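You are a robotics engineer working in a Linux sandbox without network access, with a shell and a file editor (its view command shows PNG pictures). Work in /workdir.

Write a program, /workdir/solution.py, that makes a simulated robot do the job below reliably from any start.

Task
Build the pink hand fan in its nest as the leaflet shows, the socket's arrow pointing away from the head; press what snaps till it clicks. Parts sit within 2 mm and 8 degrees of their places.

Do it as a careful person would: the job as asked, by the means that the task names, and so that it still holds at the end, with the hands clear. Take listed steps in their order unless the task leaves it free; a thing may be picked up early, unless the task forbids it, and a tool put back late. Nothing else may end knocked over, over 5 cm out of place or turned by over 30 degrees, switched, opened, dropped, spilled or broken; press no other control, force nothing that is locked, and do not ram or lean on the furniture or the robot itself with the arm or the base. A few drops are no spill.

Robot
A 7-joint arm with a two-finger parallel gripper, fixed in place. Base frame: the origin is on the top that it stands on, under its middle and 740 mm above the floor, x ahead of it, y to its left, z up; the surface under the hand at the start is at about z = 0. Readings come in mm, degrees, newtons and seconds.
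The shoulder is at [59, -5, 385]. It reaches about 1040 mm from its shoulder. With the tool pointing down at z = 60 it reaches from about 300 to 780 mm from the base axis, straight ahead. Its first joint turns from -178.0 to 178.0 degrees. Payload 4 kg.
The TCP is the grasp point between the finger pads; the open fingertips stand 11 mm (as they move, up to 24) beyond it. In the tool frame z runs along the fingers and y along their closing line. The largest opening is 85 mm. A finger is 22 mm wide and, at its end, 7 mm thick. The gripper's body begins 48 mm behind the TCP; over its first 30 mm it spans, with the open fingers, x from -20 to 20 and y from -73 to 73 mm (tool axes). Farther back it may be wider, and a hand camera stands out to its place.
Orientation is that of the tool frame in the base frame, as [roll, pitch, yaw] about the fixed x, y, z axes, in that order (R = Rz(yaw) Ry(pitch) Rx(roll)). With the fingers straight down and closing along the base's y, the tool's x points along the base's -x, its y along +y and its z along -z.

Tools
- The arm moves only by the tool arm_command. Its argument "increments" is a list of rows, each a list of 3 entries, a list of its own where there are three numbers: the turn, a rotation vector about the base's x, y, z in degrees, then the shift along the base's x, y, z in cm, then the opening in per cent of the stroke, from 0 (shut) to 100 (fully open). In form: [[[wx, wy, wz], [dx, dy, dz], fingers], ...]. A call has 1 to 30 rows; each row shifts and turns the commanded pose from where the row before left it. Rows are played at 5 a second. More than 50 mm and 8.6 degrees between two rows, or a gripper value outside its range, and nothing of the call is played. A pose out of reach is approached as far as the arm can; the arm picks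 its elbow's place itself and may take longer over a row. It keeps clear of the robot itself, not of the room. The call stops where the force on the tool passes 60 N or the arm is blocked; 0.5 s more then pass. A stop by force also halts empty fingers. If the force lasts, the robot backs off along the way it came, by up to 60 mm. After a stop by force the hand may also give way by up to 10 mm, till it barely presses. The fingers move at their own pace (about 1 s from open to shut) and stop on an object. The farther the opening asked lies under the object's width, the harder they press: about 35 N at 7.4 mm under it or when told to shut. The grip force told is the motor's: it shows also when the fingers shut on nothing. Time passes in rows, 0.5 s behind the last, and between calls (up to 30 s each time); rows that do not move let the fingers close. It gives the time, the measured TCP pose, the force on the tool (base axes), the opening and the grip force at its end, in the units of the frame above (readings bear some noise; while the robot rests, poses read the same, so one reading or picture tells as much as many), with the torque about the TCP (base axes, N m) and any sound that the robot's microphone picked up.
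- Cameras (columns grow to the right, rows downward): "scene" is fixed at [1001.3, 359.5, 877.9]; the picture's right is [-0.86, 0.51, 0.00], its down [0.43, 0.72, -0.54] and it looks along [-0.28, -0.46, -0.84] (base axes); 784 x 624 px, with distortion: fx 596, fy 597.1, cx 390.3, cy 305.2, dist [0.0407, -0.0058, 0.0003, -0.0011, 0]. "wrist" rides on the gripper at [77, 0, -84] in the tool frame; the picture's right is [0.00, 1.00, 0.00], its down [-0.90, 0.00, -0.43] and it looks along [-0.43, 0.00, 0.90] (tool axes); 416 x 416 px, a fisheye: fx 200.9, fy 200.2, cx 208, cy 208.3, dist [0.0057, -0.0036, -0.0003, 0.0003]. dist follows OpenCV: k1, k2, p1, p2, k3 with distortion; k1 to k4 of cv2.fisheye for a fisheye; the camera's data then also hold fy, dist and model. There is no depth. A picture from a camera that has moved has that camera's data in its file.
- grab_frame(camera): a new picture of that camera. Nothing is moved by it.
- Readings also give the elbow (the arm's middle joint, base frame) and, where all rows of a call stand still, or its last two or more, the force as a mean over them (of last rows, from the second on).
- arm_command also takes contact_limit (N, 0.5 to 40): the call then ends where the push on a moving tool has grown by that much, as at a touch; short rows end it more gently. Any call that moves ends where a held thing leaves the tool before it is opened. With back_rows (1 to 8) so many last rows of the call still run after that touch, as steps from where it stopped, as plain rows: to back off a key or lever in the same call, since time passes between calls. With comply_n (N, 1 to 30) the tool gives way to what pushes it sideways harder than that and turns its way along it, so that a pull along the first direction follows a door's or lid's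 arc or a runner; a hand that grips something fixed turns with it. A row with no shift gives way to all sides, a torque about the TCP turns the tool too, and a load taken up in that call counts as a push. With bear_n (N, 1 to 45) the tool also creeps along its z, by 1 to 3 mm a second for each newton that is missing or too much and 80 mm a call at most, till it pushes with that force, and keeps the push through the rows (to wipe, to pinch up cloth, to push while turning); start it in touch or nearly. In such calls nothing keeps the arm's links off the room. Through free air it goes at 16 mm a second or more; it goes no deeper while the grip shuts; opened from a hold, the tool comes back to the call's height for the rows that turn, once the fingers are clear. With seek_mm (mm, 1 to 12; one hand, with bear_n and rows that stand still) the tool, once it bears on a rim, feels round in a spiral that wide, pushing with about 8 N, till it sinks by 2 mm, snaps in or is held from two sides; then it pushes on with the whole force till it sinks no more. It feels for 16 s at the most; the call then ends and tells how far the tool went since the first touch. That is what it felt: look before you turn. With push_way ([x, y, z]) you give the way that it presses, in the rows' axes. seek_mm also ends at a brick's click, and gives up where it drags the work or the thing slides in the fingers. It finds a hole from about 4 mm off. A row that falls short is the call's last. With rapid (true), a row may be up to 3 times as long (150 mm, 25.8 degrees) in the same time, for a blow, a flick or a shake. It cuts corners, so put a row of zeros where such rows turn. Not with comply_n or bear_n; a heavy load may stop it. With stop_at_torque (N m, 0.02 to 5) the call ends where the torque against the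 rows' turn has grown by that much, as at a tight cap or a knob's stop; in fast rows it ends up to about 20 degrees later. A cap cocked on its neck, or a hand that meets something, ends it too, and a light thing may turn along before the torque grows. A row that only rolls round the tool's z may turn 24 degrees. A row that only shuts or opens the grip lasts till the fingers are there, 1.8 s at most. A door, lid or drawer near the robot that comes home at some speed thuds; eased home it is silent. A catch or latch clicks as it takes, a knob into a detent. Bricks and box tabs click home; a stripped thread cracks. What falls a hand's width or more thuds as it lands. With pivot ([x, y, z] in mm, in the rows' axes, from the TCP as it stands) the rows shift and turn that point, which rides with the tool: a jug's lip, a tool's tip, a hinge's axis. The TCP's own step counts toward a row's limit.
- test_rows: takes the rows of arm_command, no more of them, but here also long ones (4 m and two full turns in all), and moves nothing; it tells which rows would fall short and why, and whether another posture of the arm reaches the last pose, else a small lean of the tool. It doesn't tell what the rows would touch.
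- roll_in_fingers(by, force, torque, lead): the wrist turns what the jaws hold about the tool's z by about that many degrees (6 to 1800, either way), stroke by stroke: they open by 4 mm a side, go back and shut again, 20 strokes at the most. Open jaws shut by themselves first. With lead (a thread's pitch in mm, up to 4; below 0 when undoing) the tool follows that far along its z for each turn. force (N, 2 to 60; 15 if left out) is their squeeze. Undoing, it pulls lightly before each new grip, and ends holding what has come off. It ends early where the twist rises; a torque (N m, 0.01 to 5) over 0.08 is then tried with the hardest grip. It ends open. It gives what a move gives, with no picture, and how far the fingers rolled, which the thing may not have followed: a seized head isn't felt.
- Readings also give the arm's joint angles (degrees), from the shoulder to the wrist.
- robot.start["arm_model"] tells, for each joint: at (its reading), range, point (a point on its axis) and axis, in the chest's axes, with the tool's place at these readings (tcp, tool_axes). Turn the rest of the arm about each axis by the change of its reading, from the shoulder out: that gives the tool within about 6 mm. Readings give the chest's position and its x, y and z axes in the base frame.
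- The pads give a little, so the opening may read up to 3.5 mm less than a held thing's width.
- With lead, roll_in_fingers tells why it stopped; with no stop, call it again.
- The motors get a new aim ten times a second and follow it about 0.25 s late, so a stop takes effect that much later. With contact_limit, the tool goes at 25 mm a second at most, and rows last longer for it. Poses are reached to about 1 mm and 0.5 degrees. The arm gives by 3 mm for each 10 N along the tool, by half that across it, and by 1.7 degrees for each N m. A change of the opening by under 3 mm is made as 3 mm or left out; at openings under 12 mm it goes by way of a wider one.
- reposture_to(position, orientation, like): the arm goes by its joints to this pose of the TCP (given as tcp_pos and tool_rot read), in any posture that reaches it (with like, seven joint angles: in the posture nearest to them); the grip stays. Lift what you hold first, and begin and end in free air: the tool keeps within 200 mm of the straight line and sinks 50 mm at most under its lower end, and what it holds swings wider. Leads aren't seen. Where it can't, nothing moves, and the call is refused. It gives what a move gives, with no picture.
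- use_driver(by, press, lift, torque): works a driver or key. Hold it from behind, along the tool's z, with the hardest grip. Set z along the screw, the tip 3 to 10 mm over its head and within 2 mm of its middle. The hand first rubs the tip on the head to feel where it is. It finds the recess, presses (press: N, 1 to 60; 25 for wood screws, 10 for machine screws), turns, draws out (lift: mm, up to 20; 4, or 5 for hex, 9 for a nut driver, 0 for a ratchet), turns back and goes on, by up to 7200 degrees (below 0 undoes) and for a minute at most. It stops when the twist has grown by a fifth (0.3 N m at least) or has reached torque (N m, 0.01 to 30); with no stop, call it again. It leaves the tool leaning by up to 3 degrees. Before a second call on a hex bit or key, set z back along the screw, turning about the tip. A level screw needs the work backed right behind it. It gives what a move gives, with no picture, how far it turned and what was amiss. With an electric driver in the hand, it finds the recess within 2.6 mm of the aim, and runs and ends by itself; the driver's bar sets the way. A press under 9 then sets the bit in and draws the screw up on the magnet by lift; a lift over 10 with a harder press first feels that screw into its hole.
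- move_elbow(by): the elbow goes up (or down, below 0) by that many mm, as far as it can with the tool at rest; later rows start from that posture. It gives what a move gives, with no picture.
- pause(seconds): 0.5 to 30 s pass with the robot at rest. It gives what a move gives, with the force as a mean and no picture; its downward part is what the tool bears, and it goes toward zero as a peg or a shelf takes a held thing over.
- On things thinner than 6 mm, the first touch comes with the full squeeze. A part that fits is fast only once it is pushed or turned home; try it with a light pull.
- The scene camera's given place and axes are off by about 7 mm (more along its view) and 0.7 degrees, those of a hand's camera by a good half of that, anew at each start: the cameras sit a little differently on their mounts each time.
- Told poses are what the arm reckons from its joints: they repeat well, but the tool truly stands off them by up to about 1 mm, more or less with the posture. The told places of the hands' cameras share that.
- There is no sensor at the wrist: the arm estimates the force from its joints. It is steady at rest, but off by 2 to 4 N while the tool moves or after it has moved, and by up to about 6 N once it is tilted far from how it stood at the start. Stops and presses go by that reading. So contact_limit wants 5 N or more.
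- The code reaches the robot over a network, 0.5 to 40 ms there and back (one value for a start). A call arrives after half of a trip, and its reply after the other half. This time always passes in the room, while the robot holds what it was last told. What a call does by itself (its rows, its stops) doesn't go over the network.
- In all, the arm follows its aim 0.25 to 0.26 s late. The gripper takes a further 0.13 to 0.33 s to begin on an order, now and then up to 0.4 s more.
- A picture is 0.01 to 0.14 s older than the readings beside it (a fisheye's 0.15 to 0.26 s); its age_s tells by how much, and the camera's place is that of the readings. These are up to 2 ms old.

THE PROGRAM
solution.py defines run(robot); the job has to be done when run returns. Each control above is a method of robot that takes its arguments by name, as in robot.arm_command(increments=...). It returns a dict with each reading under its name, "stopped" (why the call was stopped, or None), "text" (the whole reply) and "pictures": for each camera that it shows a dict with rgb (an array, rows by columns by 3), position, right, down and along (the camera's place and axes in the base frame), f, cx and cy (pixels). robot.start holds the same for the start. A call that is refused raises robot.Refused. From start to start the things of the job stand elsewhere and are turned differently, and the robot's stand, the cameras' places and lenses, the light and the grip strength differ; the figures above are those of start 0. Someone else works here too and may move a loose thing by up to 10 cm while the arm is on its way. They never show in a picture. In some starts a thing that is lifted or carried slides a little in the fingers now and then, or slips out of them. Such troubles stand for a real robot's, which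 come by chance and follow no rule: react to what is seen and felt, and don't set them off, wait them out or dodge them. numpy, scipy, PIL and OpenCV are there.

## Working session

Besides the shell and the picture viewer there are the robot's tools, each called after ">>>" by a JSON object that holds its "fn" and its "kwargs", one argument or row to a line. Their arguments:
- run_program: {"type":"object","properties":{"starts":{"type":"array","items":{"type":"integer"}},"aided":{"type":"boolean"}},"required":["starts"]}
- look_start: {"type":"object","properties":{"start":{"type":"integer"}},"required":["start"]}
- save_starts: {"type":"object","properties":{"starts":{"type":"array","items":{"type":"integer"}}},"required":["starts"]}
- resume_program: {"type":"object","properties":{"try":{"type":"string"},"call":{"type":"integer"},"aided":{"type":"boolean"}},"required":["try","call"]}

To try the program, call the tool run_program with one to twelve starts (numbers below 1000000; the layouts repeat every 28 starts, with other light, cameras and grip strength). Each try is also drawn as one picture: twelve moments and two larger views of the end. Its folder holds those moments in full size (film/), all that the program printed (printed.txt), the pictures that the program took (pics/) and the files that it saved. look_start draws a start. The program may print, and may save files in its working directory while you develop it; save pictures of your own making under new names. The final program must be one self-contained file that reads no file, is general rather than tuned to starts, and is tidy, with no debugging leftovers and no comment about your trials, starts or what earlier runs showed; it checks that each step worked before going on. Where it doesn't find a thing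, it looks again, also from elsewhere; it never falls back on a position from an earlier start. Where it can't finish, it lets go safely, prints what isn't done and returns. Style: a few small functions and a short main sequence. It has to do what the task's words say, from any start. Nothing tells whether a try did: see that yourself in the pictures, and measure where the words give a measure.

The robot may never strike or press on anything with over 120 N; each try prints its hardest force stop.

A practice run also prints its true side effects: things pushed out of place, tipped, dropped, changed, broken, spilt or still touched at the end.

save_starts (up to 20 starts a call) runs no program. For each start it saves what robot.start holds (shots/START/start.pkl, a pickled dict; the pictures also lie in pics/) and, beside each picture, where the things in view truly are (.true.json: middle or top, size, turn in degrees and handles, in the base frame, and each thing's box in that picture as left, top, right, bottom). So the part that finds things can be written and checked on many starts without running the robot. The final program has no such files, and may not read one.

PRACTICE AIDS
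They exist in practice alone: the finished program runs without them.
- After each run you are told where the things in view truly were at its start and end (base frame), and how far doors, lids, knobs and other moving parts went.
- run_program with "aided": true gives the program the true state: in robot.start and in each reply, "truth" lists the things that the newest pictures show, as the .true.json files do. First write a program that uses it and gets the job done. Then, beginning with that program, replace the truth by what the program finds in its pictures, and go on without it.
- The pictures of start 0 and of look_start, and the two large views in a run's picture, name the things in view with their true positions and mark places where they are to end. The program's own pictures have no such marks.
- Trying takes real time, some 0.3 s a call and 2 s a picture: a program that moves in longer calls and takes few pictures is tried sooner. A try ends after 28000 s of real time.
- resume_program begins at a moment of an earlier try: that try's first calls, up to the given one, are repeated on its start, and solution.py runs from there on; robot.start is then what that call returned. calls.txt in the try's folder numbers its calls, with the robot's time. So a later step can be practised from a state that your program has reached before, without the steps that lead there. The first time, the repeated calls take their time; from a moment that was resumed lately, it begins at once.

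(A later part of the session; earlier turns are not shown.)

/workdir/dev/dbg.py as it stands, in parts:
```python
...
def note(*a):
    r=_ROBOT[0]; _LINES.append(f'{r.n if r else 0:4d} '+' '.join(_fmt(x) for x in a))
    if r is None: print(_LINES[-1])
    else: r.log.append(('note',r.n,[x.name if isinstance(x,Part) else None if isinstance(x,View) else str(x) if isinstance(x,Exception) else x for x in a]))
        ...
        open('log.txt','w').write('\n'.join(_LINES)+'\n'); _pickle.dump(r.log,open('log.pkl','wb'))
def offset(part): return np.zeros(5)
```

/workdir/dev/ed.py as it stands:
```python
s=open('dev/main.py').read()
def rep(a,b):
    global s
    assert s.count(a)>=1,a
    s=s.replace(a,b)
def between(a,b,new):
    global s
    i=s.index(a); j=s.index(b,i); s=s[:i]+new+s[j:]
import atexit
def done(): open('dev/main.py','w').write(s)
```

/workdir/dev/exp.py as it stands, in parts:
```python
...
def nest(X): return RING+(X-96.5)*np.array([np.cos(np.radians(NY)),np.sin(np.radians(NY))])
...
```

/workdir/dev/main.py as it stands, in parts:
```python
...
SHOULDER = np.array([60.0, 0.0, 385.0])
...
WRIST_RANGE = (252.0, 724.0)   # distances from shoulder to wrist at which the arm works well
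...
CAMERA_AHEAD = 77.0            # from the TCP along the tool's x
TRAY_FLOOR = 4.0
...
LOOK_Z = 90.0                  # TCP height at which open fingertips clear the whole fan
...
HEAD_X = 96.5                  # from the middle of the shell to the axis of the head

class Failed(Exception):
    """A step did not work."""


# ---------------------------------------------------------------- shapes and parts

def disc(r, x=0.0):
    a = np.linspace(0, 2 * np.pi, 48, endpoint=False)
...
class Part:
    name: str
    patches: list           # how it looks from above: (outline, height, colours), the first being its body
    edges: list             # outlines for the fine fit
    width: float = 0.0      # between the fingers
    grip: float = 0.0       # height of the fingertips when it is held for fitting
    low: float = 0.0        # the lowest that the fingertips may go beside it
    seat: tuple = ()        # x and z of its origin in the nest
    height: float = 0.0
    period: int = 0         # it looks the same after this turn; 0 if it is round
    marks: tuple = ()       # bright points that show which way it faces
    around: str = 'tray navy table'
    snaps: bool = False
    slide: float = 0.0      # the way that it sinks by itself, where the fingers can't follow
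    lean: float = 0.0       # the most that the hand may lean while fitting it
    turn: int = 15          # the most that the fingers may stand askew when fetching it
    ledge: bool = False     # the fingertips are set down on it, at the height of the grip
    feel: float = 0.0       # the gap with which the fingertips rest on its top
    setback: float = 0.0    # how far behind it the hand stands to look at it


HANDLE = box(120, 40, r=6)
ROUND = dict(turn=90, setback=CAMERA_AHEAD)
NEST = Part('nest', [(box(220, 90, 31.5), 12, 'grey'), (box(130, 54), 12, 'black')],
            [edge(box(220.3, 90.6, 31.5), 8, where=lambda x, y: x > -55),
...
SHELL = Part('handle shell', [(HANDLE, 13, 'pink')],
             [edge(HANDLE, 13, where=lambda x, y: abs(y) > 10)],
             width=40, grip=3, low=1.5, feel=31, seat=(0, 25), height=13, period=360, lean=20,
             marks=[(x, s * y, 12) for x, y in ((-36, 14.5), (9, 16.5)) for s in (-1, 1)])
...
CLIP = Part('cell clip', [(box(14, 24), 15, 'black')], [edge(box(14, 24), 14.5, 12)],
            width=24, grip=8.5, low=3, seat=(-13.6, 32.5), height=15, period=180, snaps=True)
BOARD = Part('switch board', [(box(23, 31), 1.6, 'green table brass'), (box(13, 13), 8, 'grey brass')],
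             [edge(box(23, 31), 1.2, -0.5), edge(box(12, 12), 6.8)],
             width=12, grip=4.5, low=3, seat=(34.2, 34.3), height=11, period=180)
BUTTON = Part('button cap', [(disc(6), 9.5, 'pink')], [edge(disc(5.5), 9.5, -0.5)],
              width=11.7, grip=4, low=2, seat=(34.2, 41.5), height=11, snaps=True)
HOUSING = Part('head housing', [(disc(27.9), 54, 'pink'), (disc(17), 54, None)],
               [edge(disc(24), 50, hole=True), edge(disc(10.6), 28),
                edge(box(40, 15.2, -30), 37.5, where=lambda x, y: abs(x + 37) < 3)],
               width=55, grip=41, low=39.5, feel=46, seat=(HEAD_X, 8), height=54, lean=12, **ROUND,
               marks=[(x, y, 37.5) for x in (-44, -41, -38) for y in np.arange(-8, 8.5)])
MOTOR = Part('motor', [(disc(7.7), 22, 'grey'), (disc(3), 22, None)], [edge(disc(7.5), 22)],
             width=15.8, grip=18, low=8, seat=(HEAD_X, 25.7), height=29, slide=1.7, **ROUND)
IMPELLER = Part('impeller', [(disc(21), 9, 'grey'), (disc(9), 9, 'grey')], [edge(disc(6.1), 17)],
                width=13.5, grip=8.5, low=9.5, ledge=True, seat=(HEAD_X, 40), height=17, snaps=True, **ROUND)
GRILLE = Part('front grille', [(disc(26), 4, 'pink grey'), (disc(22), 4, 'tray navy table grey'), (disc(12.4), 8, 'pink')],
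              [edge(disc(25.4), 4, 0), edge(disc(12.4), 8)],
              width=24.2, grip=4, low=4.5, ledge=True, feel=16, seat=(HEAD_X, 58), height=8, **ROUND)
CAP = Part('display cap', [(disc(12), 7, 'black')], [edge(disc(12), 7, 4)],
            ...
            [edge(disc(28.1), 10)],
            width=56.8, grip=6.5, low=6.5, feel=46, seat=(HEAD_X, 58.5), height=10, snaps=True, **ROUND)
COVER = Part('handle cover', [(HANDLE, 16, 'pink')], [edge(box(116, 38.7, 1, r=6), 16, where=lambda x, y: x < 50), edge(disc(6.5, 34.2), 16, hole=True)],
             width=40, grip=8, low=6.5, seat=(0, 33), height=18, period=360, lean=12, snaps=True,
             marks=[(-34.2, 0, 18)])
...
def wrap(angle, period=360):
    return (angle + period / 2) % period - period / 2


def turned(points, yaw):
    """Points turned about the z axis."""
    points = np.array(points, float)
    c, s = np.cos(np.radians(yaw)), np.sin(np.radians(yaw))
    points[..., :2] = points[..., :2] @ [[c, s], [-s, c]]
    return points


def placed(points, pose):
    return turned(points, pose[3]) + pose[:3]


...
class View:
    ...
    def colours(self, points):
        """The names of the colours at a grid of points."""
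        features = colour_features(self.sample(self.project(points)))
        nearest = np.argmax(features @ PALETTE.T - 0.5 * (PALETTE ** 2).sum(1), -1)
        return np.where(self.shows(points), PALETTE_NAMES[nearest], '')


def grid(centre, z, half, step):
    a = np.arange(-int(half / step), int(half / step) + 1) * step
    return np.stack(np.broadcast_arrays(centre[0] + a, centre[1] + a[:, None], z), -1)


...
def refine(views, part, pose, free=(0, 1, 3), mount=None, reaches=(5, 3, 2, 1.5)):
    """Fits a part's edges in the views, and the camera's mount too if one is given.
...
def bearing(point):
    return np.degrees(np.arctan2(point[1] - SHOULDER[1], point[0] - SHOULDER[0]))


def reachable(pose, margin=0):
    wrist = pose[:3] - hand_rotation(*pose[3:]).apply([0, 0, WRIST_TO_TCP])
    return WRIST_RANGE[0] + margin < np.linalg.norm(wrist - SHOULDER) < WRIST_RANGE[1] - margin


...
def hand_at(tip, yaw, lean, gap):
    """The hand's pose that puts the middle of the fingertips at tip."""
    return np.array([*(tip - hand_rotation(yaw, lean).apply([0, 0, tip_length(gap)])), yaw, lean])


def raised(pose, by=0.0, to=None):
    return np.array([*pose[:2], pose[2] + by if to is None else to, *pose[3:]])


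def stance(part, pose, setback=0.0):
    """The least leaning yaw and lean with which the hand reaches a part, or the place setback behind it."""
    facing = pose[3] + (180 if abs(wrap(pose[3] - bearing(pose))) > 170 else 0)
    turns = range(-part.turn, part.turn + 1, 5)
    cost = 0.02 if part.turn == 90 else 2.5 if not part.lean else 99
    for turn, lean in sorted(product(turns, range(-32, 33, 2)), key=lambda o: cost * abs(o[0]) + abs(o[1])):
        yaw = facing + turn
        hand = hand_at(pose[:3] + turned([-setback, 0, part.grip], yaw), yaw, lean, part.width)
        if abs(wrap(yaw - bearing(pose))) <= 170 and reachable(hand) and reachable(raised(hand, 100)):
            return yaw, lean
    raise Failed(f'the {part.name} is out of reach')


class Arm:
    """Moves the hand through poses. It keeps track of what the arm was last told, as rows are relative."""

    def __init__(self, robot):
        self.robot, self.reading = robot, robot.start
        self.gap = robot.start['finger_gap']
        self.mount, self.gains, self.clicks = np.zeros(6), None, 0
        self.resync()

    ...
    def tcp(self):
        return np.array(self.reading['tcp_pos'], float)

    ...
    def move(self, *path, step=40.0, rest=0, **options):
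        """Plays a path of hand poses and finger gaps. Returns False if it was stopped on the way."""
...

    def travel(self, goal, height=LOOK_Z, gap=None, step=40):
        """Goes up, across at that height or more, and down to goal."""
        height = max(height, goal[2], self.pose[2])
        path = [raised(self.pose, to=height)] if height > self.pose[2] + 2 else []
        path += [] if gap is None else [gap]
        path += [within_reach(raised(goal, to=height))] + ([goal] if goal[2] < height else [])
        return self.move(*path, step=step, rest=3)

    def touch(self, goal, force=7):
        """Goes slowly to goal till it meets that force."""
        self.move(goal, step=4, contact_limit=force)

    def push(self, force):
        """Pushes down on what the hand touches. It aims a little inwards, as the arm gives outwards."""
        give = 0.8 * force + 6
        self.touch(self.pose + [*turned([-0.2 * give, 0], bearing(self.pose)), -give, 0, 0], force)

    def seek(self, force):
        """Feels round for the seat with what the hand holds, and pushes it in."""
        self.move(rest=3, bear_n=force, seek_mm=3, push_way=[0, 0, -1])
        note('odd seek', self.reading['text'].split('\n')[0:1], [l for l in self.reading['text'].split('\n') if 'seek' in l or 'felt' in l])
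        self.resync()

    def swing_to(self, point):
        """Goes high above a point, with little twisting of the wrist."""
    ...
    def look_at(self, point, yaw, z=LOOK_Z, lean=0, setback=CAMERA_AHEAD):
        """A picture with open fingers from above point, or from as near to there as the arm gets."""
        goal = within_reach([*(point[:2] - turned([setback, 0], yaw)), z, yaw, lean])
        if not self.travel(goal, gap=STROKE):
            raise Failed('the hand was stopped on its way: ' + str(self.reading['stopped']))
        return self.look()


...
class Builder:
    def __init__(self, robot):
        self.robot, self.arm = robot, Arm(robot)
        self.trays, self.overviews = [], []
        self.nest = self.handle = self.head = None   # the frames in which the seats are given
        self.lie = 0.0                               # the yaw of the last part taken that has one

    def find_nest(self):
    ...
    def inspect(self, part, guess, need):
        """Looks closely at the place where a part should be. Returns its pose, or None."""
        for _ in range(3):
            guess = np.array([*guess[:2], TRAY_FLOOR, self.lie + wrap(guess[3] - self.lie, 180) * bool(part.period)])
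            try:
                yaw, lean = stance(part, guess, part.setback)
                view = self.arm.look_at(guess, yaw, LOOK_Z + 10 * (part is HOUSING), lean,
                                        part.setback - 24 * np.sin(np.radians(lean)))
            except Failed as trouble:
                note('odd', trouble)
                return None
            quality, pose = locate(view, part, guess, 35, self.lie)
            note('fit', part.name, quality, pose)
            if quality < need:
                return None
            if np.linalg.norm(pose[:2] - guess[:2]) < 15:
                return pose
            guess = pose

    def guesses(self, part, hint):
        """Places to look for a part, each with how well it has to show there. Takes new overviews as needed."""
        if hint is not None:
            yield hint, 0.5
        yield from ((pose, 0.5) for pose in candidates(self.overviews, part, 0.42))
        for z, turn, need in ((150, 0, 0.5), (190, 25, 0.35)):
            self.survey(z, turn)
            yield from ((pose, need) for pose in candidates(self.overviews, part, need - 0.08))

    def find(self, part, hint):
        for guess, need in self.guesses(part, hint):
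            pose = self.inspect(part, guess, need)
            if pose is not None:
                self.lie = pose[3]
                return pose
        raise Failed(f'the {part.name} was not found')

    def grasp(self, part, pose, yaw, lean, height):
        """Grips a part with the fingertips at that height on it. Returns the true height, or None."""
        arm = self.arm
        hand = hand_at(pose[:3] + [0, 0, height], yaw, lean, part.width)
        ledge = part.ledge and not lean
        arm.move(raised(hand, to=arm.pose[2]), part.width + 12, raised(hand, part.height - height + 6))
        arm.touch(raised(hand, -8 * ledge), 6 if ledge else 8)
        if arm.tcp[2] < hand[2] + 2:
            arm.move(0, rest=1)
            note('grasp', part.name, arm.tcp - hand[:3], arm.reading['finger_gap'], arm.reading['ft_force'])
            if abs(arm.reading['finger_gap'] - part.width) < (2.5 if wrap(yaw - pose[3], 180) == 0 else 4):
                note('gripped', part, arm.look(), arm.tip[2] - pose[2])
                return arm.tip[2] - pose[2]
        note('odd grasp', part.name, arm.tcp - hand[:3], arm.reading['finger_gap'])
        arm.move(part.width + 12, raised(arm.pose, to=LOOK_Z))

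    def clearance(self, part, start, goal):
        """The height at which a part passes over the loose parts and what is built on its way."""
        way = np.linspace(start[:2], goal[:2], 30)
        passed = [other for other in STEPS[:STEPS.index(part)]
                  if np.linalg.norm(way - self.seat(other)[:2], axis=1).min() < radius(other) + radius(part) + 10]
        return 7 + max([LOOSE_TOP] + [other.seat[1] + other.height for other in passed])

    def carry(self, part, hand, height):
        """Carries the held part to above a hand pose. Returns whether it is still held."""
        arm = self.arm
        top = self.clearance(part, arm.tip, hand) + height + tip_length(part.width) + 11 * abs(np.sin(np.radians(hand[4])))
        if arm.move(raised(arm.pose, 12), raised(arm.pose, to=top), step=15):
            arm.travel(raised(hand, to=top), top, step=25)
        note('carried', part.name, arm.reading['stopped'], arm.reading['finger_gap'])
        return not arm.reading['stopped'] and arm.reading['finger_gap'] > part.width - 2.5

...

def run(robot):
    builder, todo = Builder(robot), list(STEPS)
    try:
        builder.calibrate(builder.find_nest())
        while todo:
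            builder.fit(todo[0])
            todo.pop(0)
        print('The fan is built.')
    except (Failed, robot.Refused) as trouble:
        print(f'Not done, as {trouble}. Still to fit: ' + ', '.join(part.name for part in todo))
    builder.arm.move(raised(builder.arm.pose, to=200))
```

```bash
cd /workdir && cat > /tmp/e.py <<'E'
exec(open('dev/ed.py').read())
rep('''class Failed(Exception):
    """A step did not work."""
''','''class Failed(Exception):
    """A step did not work."""


class Missed(Failed):
    """The hand does not hold the part."""
''')
between("    snaps: bool = False","HANDLE = box",'''    snaps: bool = False
    firm: bool = False      # it sits firmly enough in the fingers to be pushed home with them
    slide: float = 0.0      # the way that it sinks by itself, where the fingers can't follow
    lean: int = 0           # the most that the hand may lean while fitting it
    turns: tuple = (0,)     # the yaws of the hand against the part with which it may be fitted
    askew: int = 15         # the most that the fingers may stand askew when they only fetch it
    ledge: bool = False     # the fingertips are set down on it, at the height of the grip
    feel: tuple = ()        # the gap and the height at which the fingertips rest on it, unless shut on its top
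    setback: float = 0.0    # how far behind it the hand stands to look at it


''')
rep("ROUND = dict(turn=90, setback=CAMERA_AHEAD)","ROUND = dict(turns=range(-90, 91, 5), askew=90, setback=CAMERA_AHEAD)")
rep("feel=31,","feel=(31, 13),")
rep("period=180, snaps=True)","period=180, snaps=True, firm=True)")
rep("height=11, period=180)","height=11, period=180, feel=(15, 1.6))")
rep("height=11, snaps=True)","height=11, snaps=True, firm=True,\n              turns=range(-90, 91, 5), askew=90)")
rep("feel=46, seat=(HEAD_X, 8), height=54, lean=12, **ROUND,","feel=(46, 54), seat=(HEAD_X, 8), height=54, lean=12,\n               turns=(-90, 90), askew=90, setback=CAMERA_AHEAD,")
rep("height=17, snaps=True,","height=17, snaps=True, firm=True,")
rep("feel=16,","feel=(16, 8),")
rep("feel=46, seat=(HEAD_X, 58.5)","feel=(46, 10), seat=(HEAD_X, 58.5)")
rep("lean=12, snaps=True,","lean=12, snaps=True, firm=True,")
between("def stance(","class Arm:",'''def hand_for(pose, hold):
    """The hand's pose that puts a part at pose; hold is the hand's pose in the part's frame."""
    return np.array([*placed(hold[:3], pose), pose[3] + hold[3], hold[4]])


def stance(part, poses, turns, most_lean, setback=0.0):
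    """The least leaning hold with which the hand reaches a part at all those poses, or None."""
    def twist(turn):
        return max(abs(wrap(pose[3] + turn - bearing(pose))) for pose in poses)

    def cost(option):
        askew = abs(wrap(option[0], 180)) * (2.5 if part.period else 0.02)
        return abs(option[1]) + askew + 40 * (abs(option[0]) > 90) + 0.002 * twist(option[0])

    turns = [turn + half for turn in turns for half in (0, 180) if twist(turn + half) <= 175]
    for turn, lean in sorted(product(turns, range(-most_lean, most_lean + 1, 2)), key=cost):
        height = max(part.grip, part.low + 11 * abs(np.sin(np.radians(lean)))) if lean else part.grip
        hold = hand_at(turned([-setback, 0, height], turn), turn, lean, part.width)
        if all(reachable(raised(hand_for(pose, hold), up)) for pose in poses for up in (0, 100)):
            return hold


def any_stance(part, pose, setback=0.0):
    hold = stance(part, [pose], range(-part.askew, part.askew + 1, 5), 32, setback)
    if hold is None:
        raise Failed(f'the {part.name} is out of reach')
    return hold


''')
rep('''        self.lie = 0.0                               # the yaw of the last part taken that has one
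''','''        self.lie = 0.0                               # the yaw of the last part found
        self.hint = None                             # where the present part was last known to be
        self.level = 0.0                             # the error in the heights that the hand feels at the nest
''')
rep('''                yaw, lean = stance(part, guess, part.setback)
                view = self.arm.look_at(guess, yaw, LOOK_Z + 10 * (part is HOUSING), lean,
''','''                turn, lean = any_stance(part, guess, part.setback)[3:]
                view = self.arm.look_at(guess, guess[3] + turn, LOOK_Z + 10 * (part is HOUSING), lean,
''')
rep("def guesses(self, part, hint):","def guesses(self, part):")
rep('''        if hint is not None:
            yield hint, 0.5
        yield from ((pose, 0.5) for''','''        if self.hint is not None:
            yield self.hint, 0.47
        yield from ((pose, 0.47) for''')
rep("((150, 0, 0.5), (190","((150, 0, 0.47), (190")
rep("def find(self, part, hint):","def find(self, part):")
rep("self.guesses(part, hint)","self.guesses(part)")
rep("                self.lie = pose[3]\n                return pose","                self.hint, self.lie = pose, pose[3]\n                return pose")
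between("    def grasp(self","    def clearance",'''    def grasp(self, part, pose, hold, room=12):
        """Grips a part and returns the hold that it truly has."""
        arm, hand = self.arm, hand_for(pose, hold)
        ledge = part.ledge and not hold[4]
        arm.travel(raised(hand, part.height - part.grip + 6), gap=part.width + room, rest=0)
        arm.touch(raised(hand, -8 * ledge), 6 if ledge else 8)
        if arm.tcp[2] < hand[2] + 2:
            arm.move(0, rest=1)
            note('grasp', part.name, arm.tcp - hand[:3], arm.reading['finger_gap'], arm.reading['ft_force'])
            if abs(arm.reading['finger_gap'] - part.width) < (4 if part.period and wrap(hold[3], 180) else 2.5):
                return hold + [*turned(turned(arm.tcp - hand[:3], -hand[3]) * [1, 0, 1], hold[3]), 0, 0]
        note('odd grasp', part.name, arm.tcp - hand[:3], arm.reading['finger_gap'])
        arm.move(part.width + room, raised(arm.pose, to=max(LOOK_Z, arm.pose[2] + 20)))
        raise Missed(f'the {part.name} could not be gripped')

    def holds(self, part):
        return self.arm.gap == 0 and self.arm.reading['finger_gap'] > part.width - 4

''')
between("    def carry(self","def run(robot)",'''    def carry(self, part, hold, place):
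        """Carries the held part to above a place, or lets it down where it is if it can't get there."""
        arm, hand = self.arm, hand_for(place, hold)
        top = self.clearance(part, arm.tip, hand) + hold[2] + 11 * abs(np.sin(np.radians(hold[4])))
        top = max(top, arm.pose[2] + 15)
        arrived = arm.move(raised(arm.pose, 12), raised(arm.pose, to=top), step=15) and arm.travel(raised(hand, to=top), top, step=25)
        note('carried', part.name, arm.reading['stopped'], arm.reading['finger_gap'])
        if not arrived or not self.holds(part):
            self.hint = np.array([*arm.tip, arm.pose[3] - hold[3]])
            if self.holds(part):
                arm.touch(raised(arm.pose, to=hold[2] - 3), 6)
                self.let_go()
            raise Missed(f'the {part.name} was lost on its way')

    def let_go(self):
        arm = self.arm
        arm.move(arm.reading['finger_gap'] + 4, rest=1)
        arm.move(raised(arm.pose, 12), raised(arm.pose, 30), step=12)

    def set_down(self, part, hold, place):
        self.carry(part, hold, place)
        self.hint = place
        self.arm.touch(raised(hand_for(place, hold), -6), 6)
        self.let_go()

    def free_place(self, part):
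        """A place near the nest with room around it, where the hand can stand upright."""
        ground = 'tray' if part is BOARD else 'table'   # the board has the table's colour
        points = grid(self.nest, TRAY_FLOOR * (ground == 'tray'), 240, 2)
        free = self.arm.look_at(self.nest, self.nest[3], 150, setback=65).colours(points) == ground
        free = cv2.medianBlur(np.uint8(np.pad(free[2:-2, 2:-2], 2)), 3)
        room = 2 * cv2.distanceTransform(free, cv2.DIST_L2, 5)
        value = np.minimum(room, part.width / 2 + 30) - 0.1 * np.linalg.norm(points[..., :2] - self.nest[:2], axis=-1)
        out = np.linalg.norm(points[..., :2] - SHOULDER[:2], axis=-1)
        value[(out > WRIST_RANGE[1] - 25) | (out < WRIST_RANGE[0] + 35)] = -999
        best = np.unravel_index(value.argmax(), value.shape)
        note('free place', turned(points[best] - self.nest[:3], -self.nest[3]), room[best])
        return np.array([*points[best], self.nest[3]])

    def fetch(self, part, pose):
        """Brings a part that lies awkwardly to a place where it can be taken for fitting."""
        place, hold = self.free_place(part), any_stance(part, pose)
        if part.askew == 90 and not part.marks:
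            place[3] = pose[3]
        self.set_down(part, self.grasp(part, pose, hold), place)

    def seat(self, part):
        frame = self.head if part.seat[0] == HEAD_X else self.handle
        return np.array([*placed([part.seat[0], 0, part.seat[1]], frame), frame[3]])

    def insert(self, part, hand):
        """Lowers the held part into its seat, feeling for it if need be. Returns whether it went in."""
        arm, clicks = self.arm, self.arm.clicks

        def stuck():
            return self.holds(part) and arm.clicks == clicks and arm.tcp[2] > hand[2] + (3.2 if part.snaps else 1.5)

        arm.touch(raised(hand, part.slide or -8))
        note('touch', part.name, turned(arm.tcp - hand[:3], -self.nest[3]) - [0, 0, part.slide])
        if stuck() and arm.reading['stopped']:
            arm.seek(22 if part.firm else 12)
            note('odd sought', part.name, turned(arm.tcp - hand[:3], -self.nest[3]))
        if part.firm and self.holds(part) and arm.clicks == clicks and not stuck():
            arm.push(25)
            note('push', part.name, turned(arm.tcp - hand[:3], -self.nest[3]), arm.clicks > clicks)
        return not stuck() or (part.slide and arm.tcp[2] < hand[2] + part.slide + 1.5)

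    def press(self, part, force):
        """Presses on the part in its seat with the fingertips. Returns how far it stands above its place."""
        arm, (gap, height) = self.arm, part.feel or (0, part.height)
        hand = hand_at(self.seat(part)[:3] + [0, 0, height], arm.pose[3], 0, gap)
        arm.travel(raised(hand, 15), hand[2] + 15, gap)
        arm.touch(raised(hand, -8))
        if arm.tcp[2] < hand[2] + 5:
            arm.push(force)
        proud = arm.tcp[2] - hand[2] - self.level
        note('pressed', part.name, proud)
        arm.move(raised(arm.pose, 20)) or arm.move(raised(arm.pose, 20))
        return proud

    def align(self, part):
        """Measures how the shell or the housing sits, as the parts that follow go into it."""
        seat = self.seat(part)
        view = self.arm.look_at(seat, seat[3], LOOK_Z + 10 * (part is HOUSING), setback=max(part.setback, 20))
        pose, _, share = refine([view], part, seat, (0, 1, 3) if part.period else (0, 1), reaches=(3, 2, 1.5))
        note('check', part.name, turned(pose - seat, -seat[3]), share)
        if share > 0.6 and np.linalg.norm(pose[:2] - seat[:2]) < 2.5:
            frame = np.array([*(pose[:2] - turned([part.seat[0], 0], pose[3])), 0, pose[3]])
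            self.handle, self.head = (frame, self.head) if part is SHELL else (self.handle, frame)

    def try_to_fit(self, part):
        """Takes a part to its seat. Returns whether it is home; if not, it lies ready for another try."""
        pose, seat, clicks = self.find(part), self.seat(part), self.arm.clicks
        hold = stance(part, [pose, seat], part.turns, part.lean)
        if hold is None:
            self.fetch(part, pose)
            return False
        hold = self.grasp(part, pose, hold)
        self.carry(part, hold, seat)
        hook(self, part, hold, seat)
        if not self.insert(part, hand_for(seat, hold)):
            note('odd put back', part.name)
            self.set_down(part, hold, pose)
            return False
        self.let_go()
        if part.snaps and self.arm.clicks > clicks:
            return True
        proud = self.press(part, 35 if part.snaps else 10)
        if self.arm.clicks > clicks if part.snaps else abs(proud) < 2.2:
            self.level += proud * (part is SHELL)
            return True
        note('odd take out', part.name)
        self.set_down(part, self.grasp(part, seat + [0, 0, max(proud, 0) + part.slide, 0], hold, 8), pose)
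        return False

    def fit(self, part):
        self.hint = None
        for _ in range(8):
            try:
                if self.try_to_fit(part):
                    if part in (SHELL, HOUSING):
                        self.align(part)
                    return
            except Missed as trouble:
                print(f'Trying again, as {trouble}.')
        raise Failed(f'the {part.name} would not go home')


''')
rep('''    def travel(self, goal, height=LOOK_Z, gap=None, step=40):''','''    def travel(self, goal, height=LOOK_Z, gap=None, step=40, rest=3):''')
rep("return self.move(*path, step=step, rest=3)","return self.move(*path, step=step, rest=rest)")
rep('''        note('odd seek', self.reading['text'].split('\\n')[0:1], [l for l in self.reading['text'].split('\\n') if 'seek' in l or 'felt' in l])
''','')
done()
E
python /tmp/e.py
python - <<'E'
s=open('/workdir/dev/dbg.py').read().replace("def offset(part): return np.zeros(5)","def hook(*a): pass\n")
open('/workdir/dev/dbg.py','w').write(s)
E
cat > dev/scan.py <<'E'

def hook(b,part,hold,seat):
    if part not in (COVER,MOTOR,BOARD,HOUSING) or getattr(part,'done',0): return
    part.done=1; arm=b.arm; base=hand_for(seat,hold); out=[]
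    UP,DOWN={COVER:(13,3.5),MOTOR:(13,4),BOARD:(8,1),HOUSING:(10,2)}[part]
    xs=(-1.6,-.8,0,.8,1.6)
    for d in [(x,0) for x in xs]+[(0,x) for x in xs]:
        h=base+[*turned(d,seat[3]),0,0,0]
        arm.move(raised(h,UP),rest=3); e=turned(arm.tcp-base[:3],-seat[3])
        arm.touch(raised(h,DOWN),5)
        out.append(f'{e[0]:.1f},{e[1]:.1f}'+('X' if arm.tcp[2]-base[2]>DOWN+1.3 else 'ok'))
        arm.move(raised(arm.pose,to=base[2]+UP))
    arm.move(raised(base,UP),rest=3)
    print(part.name,' '.join(out))
E
cat dev/main.py dev/dbg.py dev/scan.py > solution.py; python -c "import ast;ast.parse(open('solution.py').read())"
```

```text
(no output)
```

>>> {"fn": "run_program", "kwargs": {
  "starts": [1,8,14,15],
  "aided": true
}}

```text
start 1: the program ran to its end; ended at 245 s after 141 calls; force stops 0; side effects: none; picture: runs/026_start1/film.png
truly, at the start (base frame, mm): ribbed handle shell middle [638.0, -277.0, 11.0], turned 88.0 degrees; charging socket block middle [635.0, -387.0, 14.0], turned 88.0 degrees; fan battery cell middle [457.0, -39.0, 9.0], turned 95.0 degrees; switch board middle [572.0, -230.0, 10.0], turned 88.0 degrees; head housing middle [665.0, 207.0, 31.0], turned 66.0 degrees; small motor middle [717.0, 287.0, 19.0], turned 66.0 degrees; front grille middle [541.0, 248.0, 8.0], turned 66.0 degrees; cell clip middle [570.0, -300.0, 11.0], turned 88.0 degrees; button cap middle [568.0, -370.0, 10.0], turned 88.0 degrees; loose impeller middle [652.0, 302.0, 12.0], turned 66.0 degrees; display cap middle [602.0, 223.0, 8.0], turned 66.0 degrees; front ring middle [575.0, 331.0, 9.0], turned 66.0 degrees; handle cover middle [505.0, -298.0, 13.0], turned 88.0 degrees; hand fan leaflet middle [302.0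, -122.0, 133.0], turned 84.0 degrees; handle parts tray middle [573.0, -300.0, 7.0], turned 88.0 degrees
truly, at the end (base frame, mm): ribbed handle shell middle [616.0, -62.0, 32.0], turned 90.0 degrees; charging socket block middle [616.0, -116.0, 37.0], turned 90.0 degrees; fan battery cell middle [616.0, -76.0, 36.0], turned 90.0 degrees; switch board middle [616.0, -28.0, 40.0], turned 90.0 degrees; head housing middle [665.0, 207.0, 31.0], turned 66.0 degrees; small motor middle [717.0, 287.0, 19.0], turned 66.0 degrees; front grille middle [541.0, 248.0, 8.0], turned 66.0 degrees; cell clip middle [616.0, -76.0, 40.0], turned 90.0 degrees; button cap middle [568.0, -370.0, 10.0], turned 88.0 degrees; loose impeller middle [652.0, 302.0, 12.0], turned 66.0 degrees; display cap middle [602.0, 223.0, 8.0], turned 66.0 degrees; front ring middle [575.0, 331.0, 9.0], turned 66.0 degrees; handle cover middle [505.0, -298.0, 13.0], turned 88.0 degrees; handle parts tray middle [573.0, -300.0, 7.0], turned 88.0 degrees; hand fan leaflet middle [302.0, -122.0, 133.0], turned 84.0 degrees
switch board -1.7,-0.2X -0.4,0.2ok -0.7,0.1ok 1.4,-0.1ok 1.7,0.6ok 0.0,-1.7X 0.5,-0.9X 0.0,0.2ok 0.1,0.5ok 0.1,1.8ok
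Trying again, as the switch board could not be gripped.
Not done, as the switch board was not found. Still to fit: switch board, button cap, head housing, motor, impeller, front grille, display cap, front ring, handle cover

start 8: the program ran to its end; ended at 250 s after 152 calls; force stops 0; side effects: none; picture: runs/026_start8/film.png
truly, at the start (base frame, mm): ribbed handle shell middle [682.0, -317.0, 11.0], turned 89.0 degrees; charging socket block middle [680.0, -427.0, 14.0], turned 89.0 degrees; fan battery cell middle [533.0, -40.0, 9.0], turned 78.0 degrees; switch board middle [614.0, -271.0, 10.0], turned 89.0 degrees; head housing middle [747.0, 159.0, 31.0], turned 96.0 degrees; small motor middle [752.0, 255.0, 19.0], turned 96.0 degrees; front grille middle [619.0, 133.0, 8.0], turned 96.0 degrees; cell clip middle [613.0, -341.0, 11.0], turned 89.0 degrees; button cap middle [612.0, -411.0, 10.0], turned 89.0 degrees; loose impeller middle [689.0, 235.0, 12.0], turned 96.0 degrees; display cap middle [683.0, 142.0, 8.0], turned 96.0 degrees; front ring middle [607.0, 222.0, 9.0], turned 96.0 degrees; handle cover middle [548.0, -340.0, 13.0], turned 89.0 degrees; hand fan leaflet middle [375.0, -55.0, 133.0], turned 88.0 degrees; handle parts tray middle [616.0, -341.0, 7.0], turned 89.0 degrees
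truly, at the end (base frame, mm): ribbed handle shell middle [665.0, -113.0, 32.0], turned 90.0 degrees; charging socket block middle [664.0, -167.0, 37.0], turned 90.0 degrees; fan battery cell middle [664.0, -127.0, 36.0], turned 90.0 degrees; switch board middle [664.0, -79.0, 40.0], turned 90.0 degrees; head housing middle [747.0, 159.0, 31.0], turned 96.0 degrees; small motor middle [752.0, 255.0, 19.0], turned 96.0 degrees; front grille middle [619.0, 133.0, 8.0], turned 96.0 degrees; cell clip middle [665.0, -127.0, 40.0], turned 90.0 degrees; button cap middle [612.0, -411.0, 10.0], turned 89.0 degrees; loose impeller middle [689.0, 235.0, 12.0], turned 96.0 degrees; display cap middle [683.0, 142.0, 8.0], turned 96.0 degrees; front ring middle [607.0, 222.0, 9.0], turned 96.0 degrees; handle cover middle [548.0, -340.0, 13.0], turned 89.0 degrees; handle parts tray middle [616.0, -341.0, 7.0], turned 89.0 degrees; hand fan leaflet middle [375.0, -55.0, 133.0], turned 88.0 degrees
switch board -1.9,0.4X -1.1,-0.4X 0.5,0.2ok 0.2,0.1ok 2.1,-0.5ok 0.1,-1.4X 0.3,-1.2ok 0.5,-0.3ok -0.0,0.9ok 0.2,1.2ok
Trying again, as the switch board could not be gripped.
Not done, as the switch board was not found. Still to fit: switch board, button cap, head housing, motor, impeller, front grille, display cap, front ring, handle cover

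start 14: the program ran to its end; ended at 247 s after 152 calls; force stops 0; side effects: none; picture: runs/026_start14/film.png
truly, at the start (base frame, mm): ribbed handle shell middle [732.0, -326.0, 11.0], turned 90.0 degrees; charging socket block middle [731.0, -436.0, 14.0], turned 90.0 degrees; fan battery cell middle [612.0, -139.0, 12.0], turned 90.0 degrees; switch board middle [664.0, -280.0, 10.0], turned 90.0 degrees; head housing middle [763.0, 157.0, 31.0], turned 76.0 degrees; small motor middle [801.0, 245.0, 19.0], turned 76.0 degrees; front grille middle [634.0, 177.0, 8.0], turned 76.0 degrees; cell clip middle [664.0, -350.0, 11.0], turned 90.0 degrees; button cap middle [663.0, -420.0, 10.0], turned 90.0 degrees; loose impeller middle [735.0, 249.0, 12.0], turned 76.0 degrees; display cap middle [698.0, 163.0, 8.0], turned 76.0 degrees; front ring middle [654.0, 265.0, 9.0], turned 76.0 degrees; handle cover middle [599.0, -350.0, 13.0], turned 90.0 degrees; boxed wrist strap middle [384.0, 246.0, 14.0], turned 90.0 degrees; boxed wrist strap middle [313.0, 246.0, 14.0], turned 90.0 degrees; hand fan leaflet middle [398.0, -176.0, 133.0], turned 85.0 degrees
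truly, at the end (base frame, mm): ribbed handle shell middle [716.0, -113.0, 32.0], turned 90.0 degrees; charging socket block middle [716.0, -166.0, 37.0], turned 90.0 degrees; fan battery cell middle [715.0, -127.0, 36.0], turned 90.0 degrees; switch board middle [716.0, -78.0, 40.0], turned 90.0 degrees; head housing middle [763.0, 157.0, 31.0], turned 76.0 degrees; small motor middle [801.0, 245.0, 19.0], turned 76.0 degrees; front grille middle [634.0, 177.0, 8.0], turned 76.0 degrees; cell clip middle [716.0, -126.0, 40.0], turned 90.0 degrees; button cap middle [663.0, -420.0, 10.0], turned 90.0 degrees; loose impeller middle [735.0, 249.0, 12.0], turned 76.0 degrees; display cap middle [698.0, 163.0, 8.0], turned 76.0 degrees; front ring middle [654.0, 265.0, 9.0], turned 76.0 degrees; handle cover middle [599.0, -350.0, 13.0], turned 90.0 degrees; handle parts tray middle [667.0, -350.0, 7.0], turned 90.0 degrees; hand fan leaflet middle [398.0, -176.0, 133.0], turned 85.0 degrees
switch board -2.2,0.2X -0.8,-0.8ok 0.5,-0.2ok -0.0,-0.1ok 0.9,-0.3ok 0.2,-1.7X 0.1,-0.9ok 0.3,-0.8ok 0.1,0.2ok -0.0,1.0X
Trying again, as the switch board could not be gripped.
Not done, as the switch board was not found. Still to fit: switch board, button cap, head housing, motor, impeller, front grille, display cap, front ring, handle cover

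start 15: the program ran to its end; ended at 244 s after 152 calls; force stops 0; side effects: none; picture: runs/026_start15/film.png
truly, at the start (base frame, mm): ribbed handle shell middle [708.0, -319.0, 11.0], turned 86.0 degrees; charging socket block middle [701.0, -428.0, 14.0], turned 86.0 degrees; fan battery cell middle [520.0, -33.0, 9.0], turned 77.0 degrees; switch board middle [644.0, -269.0, 10.0], turned 86.0 degrees; head housing middle [772.0, 187.0, 31.0], turned 108.0 degrees; small motor middle [756.0, 281.0, 19.0], turned 108.0 degrees; front grille middle [653.0, 134.0, 8.0], turned 108.0 degrees; cell clip middle [639.0, -339.0, 11.0], turned 86.0 degrees; button cap middle [634.0, -409.0, 10.0], turned 86.0 degrees; loose impeller middle [699.0, 249.0, 12.0], turned 108.0 degrees; display cap middle [714.0, 156.0, 8.0], turned 108.0 degrees; front ring middle [621.0, 218.0, 9.0], turned 108.0 degrees; handle cover middle [574.0, -334.0, 13.0], turned 86.0 degrees; boxed wrist strap middle [336.0, 297.0, 14.0], turned 89.0 degrees; boxed wrist strap middle [334.0, 246.0, 14.0], turned 90.0 degrees; boxed wrist strap middle [336.0, 349.0, 14.0], turned 88.0 degrees
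truly, at the end (base frame, mm): ribbed handle shell middle [665.0, -113.0, 32.0], turned 90.0 degrees; charging socket block middle [665.0, -167.0, 37.0], turned 90.0 degrees; fan battery cell middle [665.0, -127.0, 36.0], turned 90.0 degrees; switch board middle [664.0, -79.0, 40.0], turned 90.0 degrees; head housing middle [772.0, 187.0, 31.0], turned 108.0 degrees; small motor middle [756.0, 281.0, 19.0], turned 108.0 degrees; front grille middle [653.0, 134.0, 8.0], turned 108.0 degrees; cell clip middle [665.0, -127.0, 40.0], turned 90.0 degrees; button cap middle [634.0, -409.0, 10.0], turned 86.0 degrees; loose impeller middle [699.0, 249.0, 12.0], turned 108.0 degrees; display cap middle [714.0, 156.0, 8.0], turned 108.0 degrees; front ring middle [621.0, 218.0, 9.0], turned 108.0 degrees; handle cover middle [574.0, -334.0, 13.0], turned 86.0 degrees; handle parts tray middle [642.0, -339.0, 7.0], turned 86.0 degrees
switch board -1.7,0.3X -1.3,0.5ok 0.4,-0.6ok 0.5,-0.8ok 1.2,0.2ok 0.6,-1.4ok 0.0,-1.0ok 0.0,-0.3ok 0.1,0.1ok 0.1,1.1ok
Trying again, as the switch board could not be gripped.
Not done, as the switch board was not found. Still to fit: switch board, button cap, head housing, motor, impeller, front grille, display cap, front ring, handle cover
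```

```bash
cd /workdir && for s in 1 8 14 15; do grep -h "pressed\|free\|odd\|touch" runs/026_start$s/log.txt | cut -c1-70 | tr '\n' '|'; echo; done
```

```text
  27 touch handle shell [-0.53 0.60 0.20]|  32 pressed handle shell 0.22|  43 touch socket block [0.25 0.68 0.30]|  48 pressed socket block 0.38|  57 touch battery cell [-0.75 -0.08 0.10]|  62 pressed battery cell 0.28|  71 touch cell clip [0.20 0.52 1.70]| 113 touch switch board [-0.37 -0.12 4.00]| 114 odd sought switch board [1.43 -0.02 0.10]| 119 pressed switch board 2.71| 120 odd take out switch board| 123 odd grasp switch board [-0.18 -0.17 0.39] 3.90|
  27 touch handle shell [0.43 -0.42 0.10]|  32 pressed handle shell 0.22|  39 free place [4.04 -86.00 0.00] 40.00|  55 touch socket block [-0.00 -0.68 0.50]|  60 pressed socket block 0.28|  69 touch battery cell [-0.39 -0.70 0.00]|  74 pressed battery cell 0.08|  83 touch cell clip [0.08 -0.70 1.80]| 125 touch switch board [0.40 -0.63 -0.40]| 130 pressed switch board 2.61| 131 odd take out switch board| 134 odd grasp switch board [0.63 -0.60 2.19] 0.00|
  27 touch handle shell [0.04 -0.72 -0.10]|  32 pressed handle shell 0.52|  39 free place [44.17 87.91 0.00] 40.00|  55 touch socket block [0.02 -0.57 0.40]|  60 pressed socket block 0.08|  69 touch battery cell [-0.23 -0.15 0.00]|  74 pressed battery cell 0.08|  83 touch cell clip [0.04 -0.96 1.80]| 125 touch switch board [0.39 -0.76 0.00]| 130 pressed switch board 2.61| 131 odd take out switch board| 134 odd grasp switch board [-0.24 0.09 0.99] 4.10|
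  27 touch handle shell [0.23 -0.47 0.30]|  32 pressed handle shell 0.32|  39 free place [18.18 -87.96 0.00] 40.00|  55 touch socket block [-0.04 -0.09 0.50]|  60 pressed socket block -0.02|  69 touch battery cell [-0.62 -0.20 -0.10]|  74 pressed battery cell -0.12|  83 touch cell clip [0.17 -0.50 1.80]| 125 touch switch board [-0.07 -0.69 -0.30]| 130 pressed switch board 2.61| 131 odd take out switch board| 134 odd grasp switch board [1.09 0.33 3.09] 0.00|
```

```bash
cd /workdir && cat > /tmp/e.py <<'E'
exec(open('dev/ed.py').read())
rep("feel=(15, 1.6)","feel=(16, 4.2)")
rep('''    def grasp(self, part, pose, hold, room=12):
        """Grips a part and returns the hold that it truly has."""
        arm, hand = self.arm, hand_for(pose, hold)
        ledge = part.ledge and not hold[4]
''','''    def grasp(self, part, pose, hold, room=12, deeper=0.0):
        """Grips a part, as much deeper than planned as the fingers get, and returns the hold that it truly has."""
        arm, hand = self.arm, hand_for(pose, hold)
        deeper = 8 if part.ledge and not hold[4] else deeper
''')
rep("arm.touch(raised(hand, -8 * ledge), 6 if ledge else 8)","arm.touch(raised(hand, -deeper), 6 if deeper else 8)")
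rep('''        self.set_down(part, self.grasp(part, seat + [0, 0, max(proud, 0) + part.slide, 0], hold, 8), pose)
''','''        proud = max(proud, 0)
        self.set_down(part, self.grasp(part, seat + [0, 0, proud + part.slide, 0], hold, 8, proud), pose)
''')
done()
E
python /tmp/e.py; sed -i 's/(COVER,MOTOR,BOARD,HOUSING) or/(COVER,MOTOR,HOUSING) or/' dev/scan.py; cat dev/main.py dev/dbg.py dev/scan.py > solution.py
```

```text
(no output)
```

>>> {"fn": "run_program", "kwargs": {
  "starts": [1,8,14,15],
  "aided": true
}}

```text
start 1: the program ran to its end; ended at 655 s after 303 calls; force stops 0; side effects: none; picture: runs/027_start1/film.png
truly, at the start (base frame, mm): ribbed handle shell middle [638.0, -277.0, 11.0], turned 88.0 degrees; charging socket block middle [635.0, -387.0, 14.0], turned 88.0 degrees; fan battery cell middle [457.0, -39.0, 9.0], turned 95.0 degrees; switch board middle [572.0, -230.0, 10.0], turned 88.0 degrees; head housing middle [665.0, 207.0, 31.0], turned 66.0 degrees; small motor middle [717.0, 287.0, 19.0], turned 66.0 degrees; front grille middle [541.0, 248.0, 8.0], turned 66.0 degrees; cell clip middle [570.0, -300.0, 11.0], turned 88.0 degrees; button cap middle [568.0, -370.0, 10.0], turned 88.0 degrees; loose impeller middle [652.0, 302.0, 12.0], turned 66.0 degrees; display cap middle [602.0, 223.0, 8.0], turned 66.0 degrees; front ring middle [575.0, 331.0, 9.0], turned 66.0 degrees; handle cover middle [505.0, -298.0, 13.0], turned 88.0 degrees; hand fan leaflet middle [302.0, -122.0, 133.0], turned 84.0 degrees; handle parts tray middle [573.0, -300.0, 7.0], turned 88.0 degrees
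truly, at the end (base frame, mm): ribbed handle shell middle [615.0, -63.0, 32.0], turned 90.0 degrees; charging socket block middle [615.0, -117.0, 37.0], turned 89.0 degrees; fan battery cell middle [616.0, -76.0, 36.0], turned 90.0 degrees; switch board middle [616.0, -29.0, 40.0], turned 90.0 degrees; head housing middle [615.0, 25.0, 35.0], turned 90.0 degrees; small motor middle [615.0, 40.0, 43.0], turned 142.0 degrees; front grille middle [542.0, 248.0, 8.0], turned 66.0 degrees; cell clip middle [615.0, -76.0, 40.0], turned 89.0 degrees; button cap middle [616.0, -29.0, 47.0], turned 90.0 degrees; loose impeller middle [651.0, 306.0, 12.0], turned 66.0 degrees; display cap middle [602.0, 223.0, 8.0], turned 66.0 degrees; front ring middle [575.0, 331.0, 9.0], turned 66.0 degrees; handle cover middle [505.0, -298.0, 13.0], turned 88.0 degrees; head parts tray middle [619.0, 263.0, 7.0], turned 66.0 degrees; boxed wrist strap middle [284.0, 296.0, 14.0], turned 90.0 degrees; boxed wrist strap middle [286.0, 347.0, 14.0], turned 89.0 degrees
head housing -1.7,0.5ok -1.8,0.0X -0.2,-0.1X 0.6,0.3ok 2.0,0.6ok 0.2,-1.7X -0.9,-0.8X 0.7,-0.3ok 0.3,0.5ok -0.2,1.6X
motor -1.7,0.8ok -0.5,0.3ok -0.1,-0.2ok 1.4,0.2ok 1.2,-0.2ok -0.2,-1.5X -0.3,-0.9X 0.2,-0.6ok -0.1,0.2ok -0.2,0.5ok
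Not done, as the impeller would not go home. Still to fit: impeller, front grille, display cap, front ring, handle cover

start 8: the program ran to its end; ended at 536 s after 312 calls; force stops 0; side effects: none; picture: runs/027_start8/film.png
truly, at the start (base frame, mm): ribbed handle shell middle [682.0, -317.0, 11.0], turned 89.0 degrees; charging socket block middle [680.0, -427.0, 14.0], turned 89.0 degrees; fan battery cell middle [533.0, -40.0, 9.0], turned 78.0 degrees; switch board middle [614.0, -271.0, 10.0], turned 89.0 degrees; head housing middle [747.0, 159.0, 31.0], turned 96.0 degrees; small motor middle [752.0, 255.0, 19.0], turned 96.0 degrees; front grille middle [619.0, 133.0, 8.0], turned 96.0 degrees; cell clip middle [613.0, -341.0, 11.0], turned 89.0 degrees; button cap middle [612.0, -411.0, 10.0], turned 89.0 degrees; loose impeller middle [689.0, 235.0, 12.0], turned 96.0 degrees; display cap middle [683.0, 142.0, 8.0], turned 96.0 degrees; front ring middle [607.0, 222.0, 9.0], turned 96.0 degrees; handle cover middle [548.0, -340.0, 13.0], turned 89.0 degrees; hand fan leaflet middle [375.0, -55.0, 133.0], turned 88.0 degrees; handle parts tray middle [616.0, -341.0, 7.0], turned 89.0 degrees
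truly, at the end (base frame, mm): ribbed handle shell middle [665.0, -113.0, 32.0], turned 90.0 degrees; head housing middle [665.0, -27.0, 35.0], turned 90.0 degrees; front grille middle [665.0, -18.0, 62.0], turned 91.0 degrees; button cap middle [665.0, -79.0, 47.0], turned 90.0 degrees; loose impeller middle [665.0, -17.0, 49.0], turned 86.0 degrees; display cap middle [665.0, -18.0, 66.0], turned 89.0 degrees; front ring middle [665.0, -17.0, 63.0], turned 89.0 degrees; handle cover middle [665.0, -113.0, 42.0], turned 90.0 degrees; handle parts tray middle [616.0, -341.0, 7.0], turned 89.0 degrees; hand fan leaflet middle [375.0, -55.0, 133.0], turned 88.0 degrees; head parts tray middle [679.0, 185.0, 7.0], turned 96.0 degrees
head housing -1.9,0.4X -0.7,-0.1X 0.2,0.6X 0.6,-0.2X 1.0,-0.5X 0.1,-1.0ok 0.5,-0.7ok 0.2,-0.6ok -0.1,0.8X -0.1,0.8X
motor -1.5,0.3ok -0.7,-0.2ok -0.3,-0.4ok 0.8,-0.2ok 1.8,0.2ok 0.3,-1.8X -0.0,-1.1ok -0.1,-0.5ok 0.4,0.8ok 0.4,1.5ok
handle cover -2.2,-0.4ok -1.3,0.1X 0.1,0.3X 0.5,-0.6X 1.5,0.3X 0.6,-1.6X 0.5,-1.0ok 0.2,-0.4ok 0.1,0.5X 0.1,2.3X
The fan is built.

start 14: the program ran to its end; ended at 556 s after 337 calls; force stops 0; side effects: none; picture: runs/027_start14/film.png
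truly, at the start (base frame, mm): ribbed handle shell middle [732.0, -326.0, 11.0], turned 90.0 degrees; charging socket block middle [731.0, -436.0, 14.0], turned 90.0 degrees; fan battery cell middle [612.0, -139.0, 12.0], turned 90.0 degrees; switch board middle [664.0, -280.0, 10.0], turned 90.0 degrees; head housing middle [763.0, 157.0, 31.0], turned 76.0 degrees; small motor middle [801.0, 245.0, 19.0], turned 76.0 degrees; front grille middle [634.0, 177.0, 8.0], turned 76.0 degrees; cell clip middle [664.0, -350.0, 11.0], turned 90.0 degrees; button cap middle [663.0, -420.0, 10.0], turned 90.0 degrees; loose impeller middle [735.0, 249.0, 12.0], turned 76.0 degrees; display cap middle [698.0, 163.0, 8.0], turned 76.0 degrees; front ring middle [654.0, 265.0, 9.0], turned 76.0 degrees; handle cover middle [599.0, -350.0, 13.0], turned 90.0 degrees; boxed wrist strap middle [384.0, 246.0, 14.0], turned 90.0 degrees; boxed wrist strap middle [313.0, 246.0, 14.0], turned 90.0 degrees; hand fan leaflet middle [398.0, -176.0, 133.0], turned 85.0 degrees
truly, at the end (base frame, mm): ribbed handle shell middle [715.0, -113.0, 32.0], turned 90.0 degrees; head housing middle [715.0, -26.0, 35.0], turned 90.0 degrees; front grille middle [715.0, -17.0, 62.0], turned 89.0 degrees; button cap middle [716.0, -79.0, 47.0], turned 91.0 degrees; loose impeller middle [715.0, -16.0, 49.0], turned 89.0 degrees; display cap middle [715.0, -17.0, 65.0], turned 89.0 degrees; front ring middle [715.0, -16.0, 63.0], turned 90.0 degrees; handle cover middle [715.0, -113.0, 42.0], turned 90.0 degrees; handle parts tray middle [667.0, -350.0, 7.0], turned 90.0 degrees; hand fan leaflet middle [398.0, -176.0, 133.0], turned 85.0 degrees; head parts tray middle [709.0, 205.0, 7.0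], turned 76.0 degrees
head housing -0.4,0.5X -0.7,0.2ok -0.4,0.3ok 0.4,0.6ok 2.1,0.0ok -0.1,-1.3X 0.4,-0.2X -0.2,0.1ok 0.4,0.7ok -0.0,2.0X
motor -1.9,-0.2ok -1.5,-0.0ok -0.5,0.2ok 1.0,-0.4ok 1.5,-0.2ok -0.1,-1.7X 0.4,-0.5ok 0.6,-0.3ok 0.3,1.0ok -0.1,2.0ok
handle cover -2.4,-0.3ok -0.7,-0.6ok -0.8,-0.4ok 0.5,-0.8X 1.8,-0.1X 0.1,-1.6X -0.4,-0.5ok 0.0,-0.2ok 0.3,0.6X 0.7,2.0X
The fan is built.

start 15: the program ran to its end; ended at 334 s after 199 calls; force stops 0; side effects: none; picture: runs/027_start15/film.png
truly, at the start (base frame, mm): ribbed handle shell middle [708.0, -319.0, 11.0], turned 86.0 degrees; charging socket block middle [701.0, -428.0, 14.0], turned 86.0 degrees; fan battery cell middle [520.0, -33.0, 9.0], turned 77.0 degrees; switch board middle [644.0, -269.0, 10.0], turned 86.0 degrees; head housing middle [772.0, 187.0, 31.0], turned 108.0 degrees; small motor middle [756.0, 281.0, 19.0], turned 108.0 degrees; front grille middle [653.0, 134.0, 8.0], turned 108.0 degrees; cell clip middle [639.0, -339.0, 11.0], turned 86.0 degrees; button cap middle [634.0, -409.0, 10.0], turned 86.0 degrees; loose impeller middle [699.0, 249.0, 12.0], turned 108.0 degrees; display cap middle [714.0, 156.0, 8.0], turned 108.0 degrees; front ring middle [621.0, 218.0, 9.0], turned 108.0 degrees; handle cover middle [574.0, -334.0, 13.0], turned 86.0 degrees; boxed wrist strap middle [336.0, 297.0, 14.0], turned 89.0 degrees; boxed wrist strap middle [334.0, 246.0, 14.0], turned 90.0 degrees; boxed wrist strap middle [336.0, 349.0, 14.0], turned 88.0 degrees
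truly, at the end (base frame, mm): ribbed handle shell middle [665.0, -113.0, 32.0], turned 90.0 degrees; charging socket block middle [665.0, -166.0, 37.0], turned 90.0 degrees; fan battery cell middle [665.0, -127.0, 36.0], turned 90.0 degrees; switch board middle [665.0, -78.0, 40.0], turned 90.0 degrees; head housing middle [665.0, -26.0, 35.0], turned 89.0 degrees; small motor middle [829.0, -7.0, 8.0], turned 39.0 degrees; front grille middle [653.0, 134.0, 8.0], turned 108.0 degrees; cell clip middle [665.0, -126.0, 40.0], turned 90.0 degrees; button cap middle [665.0, -78.0, 47.0], turned 90.0 degrees; loose impeller middle [699.0, 249.0, 12.0], turned 108.0 degrees; display cap middle [714.0, 156.0, 8.0], turned 108.0 degrees; front ring middle [621.0, 218.0, 9.0], turned 108.0 degrees; handle cover middle [574.0, -334.0, 13.0], turned 86.0 degrees; head parts tray middle [700.0, 197.0, 7.0], turned 108.0 degrees; handle parts tray middle [642.0, -339.0, 7.0], turned 86.0 degrees; hand fan leaflet middle [376.0, -17.0, 133.0], turned 87.0 degrees
head housing -1.5,0.4ok -1.0,0.1ok -0.1,0.5ok 0.5,-0.0ok 1.8,-0.1ok -0.1,-1.6X -0.2,-1.1X -0.1,-0.2ok 0.2,0.4X 0.4,1.8X
Trying again, as the motor was lost on its way.
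Not done, as the motor was not found. Still to fit: motor, impeller, front grille, display cap, front ring, handle cover
```

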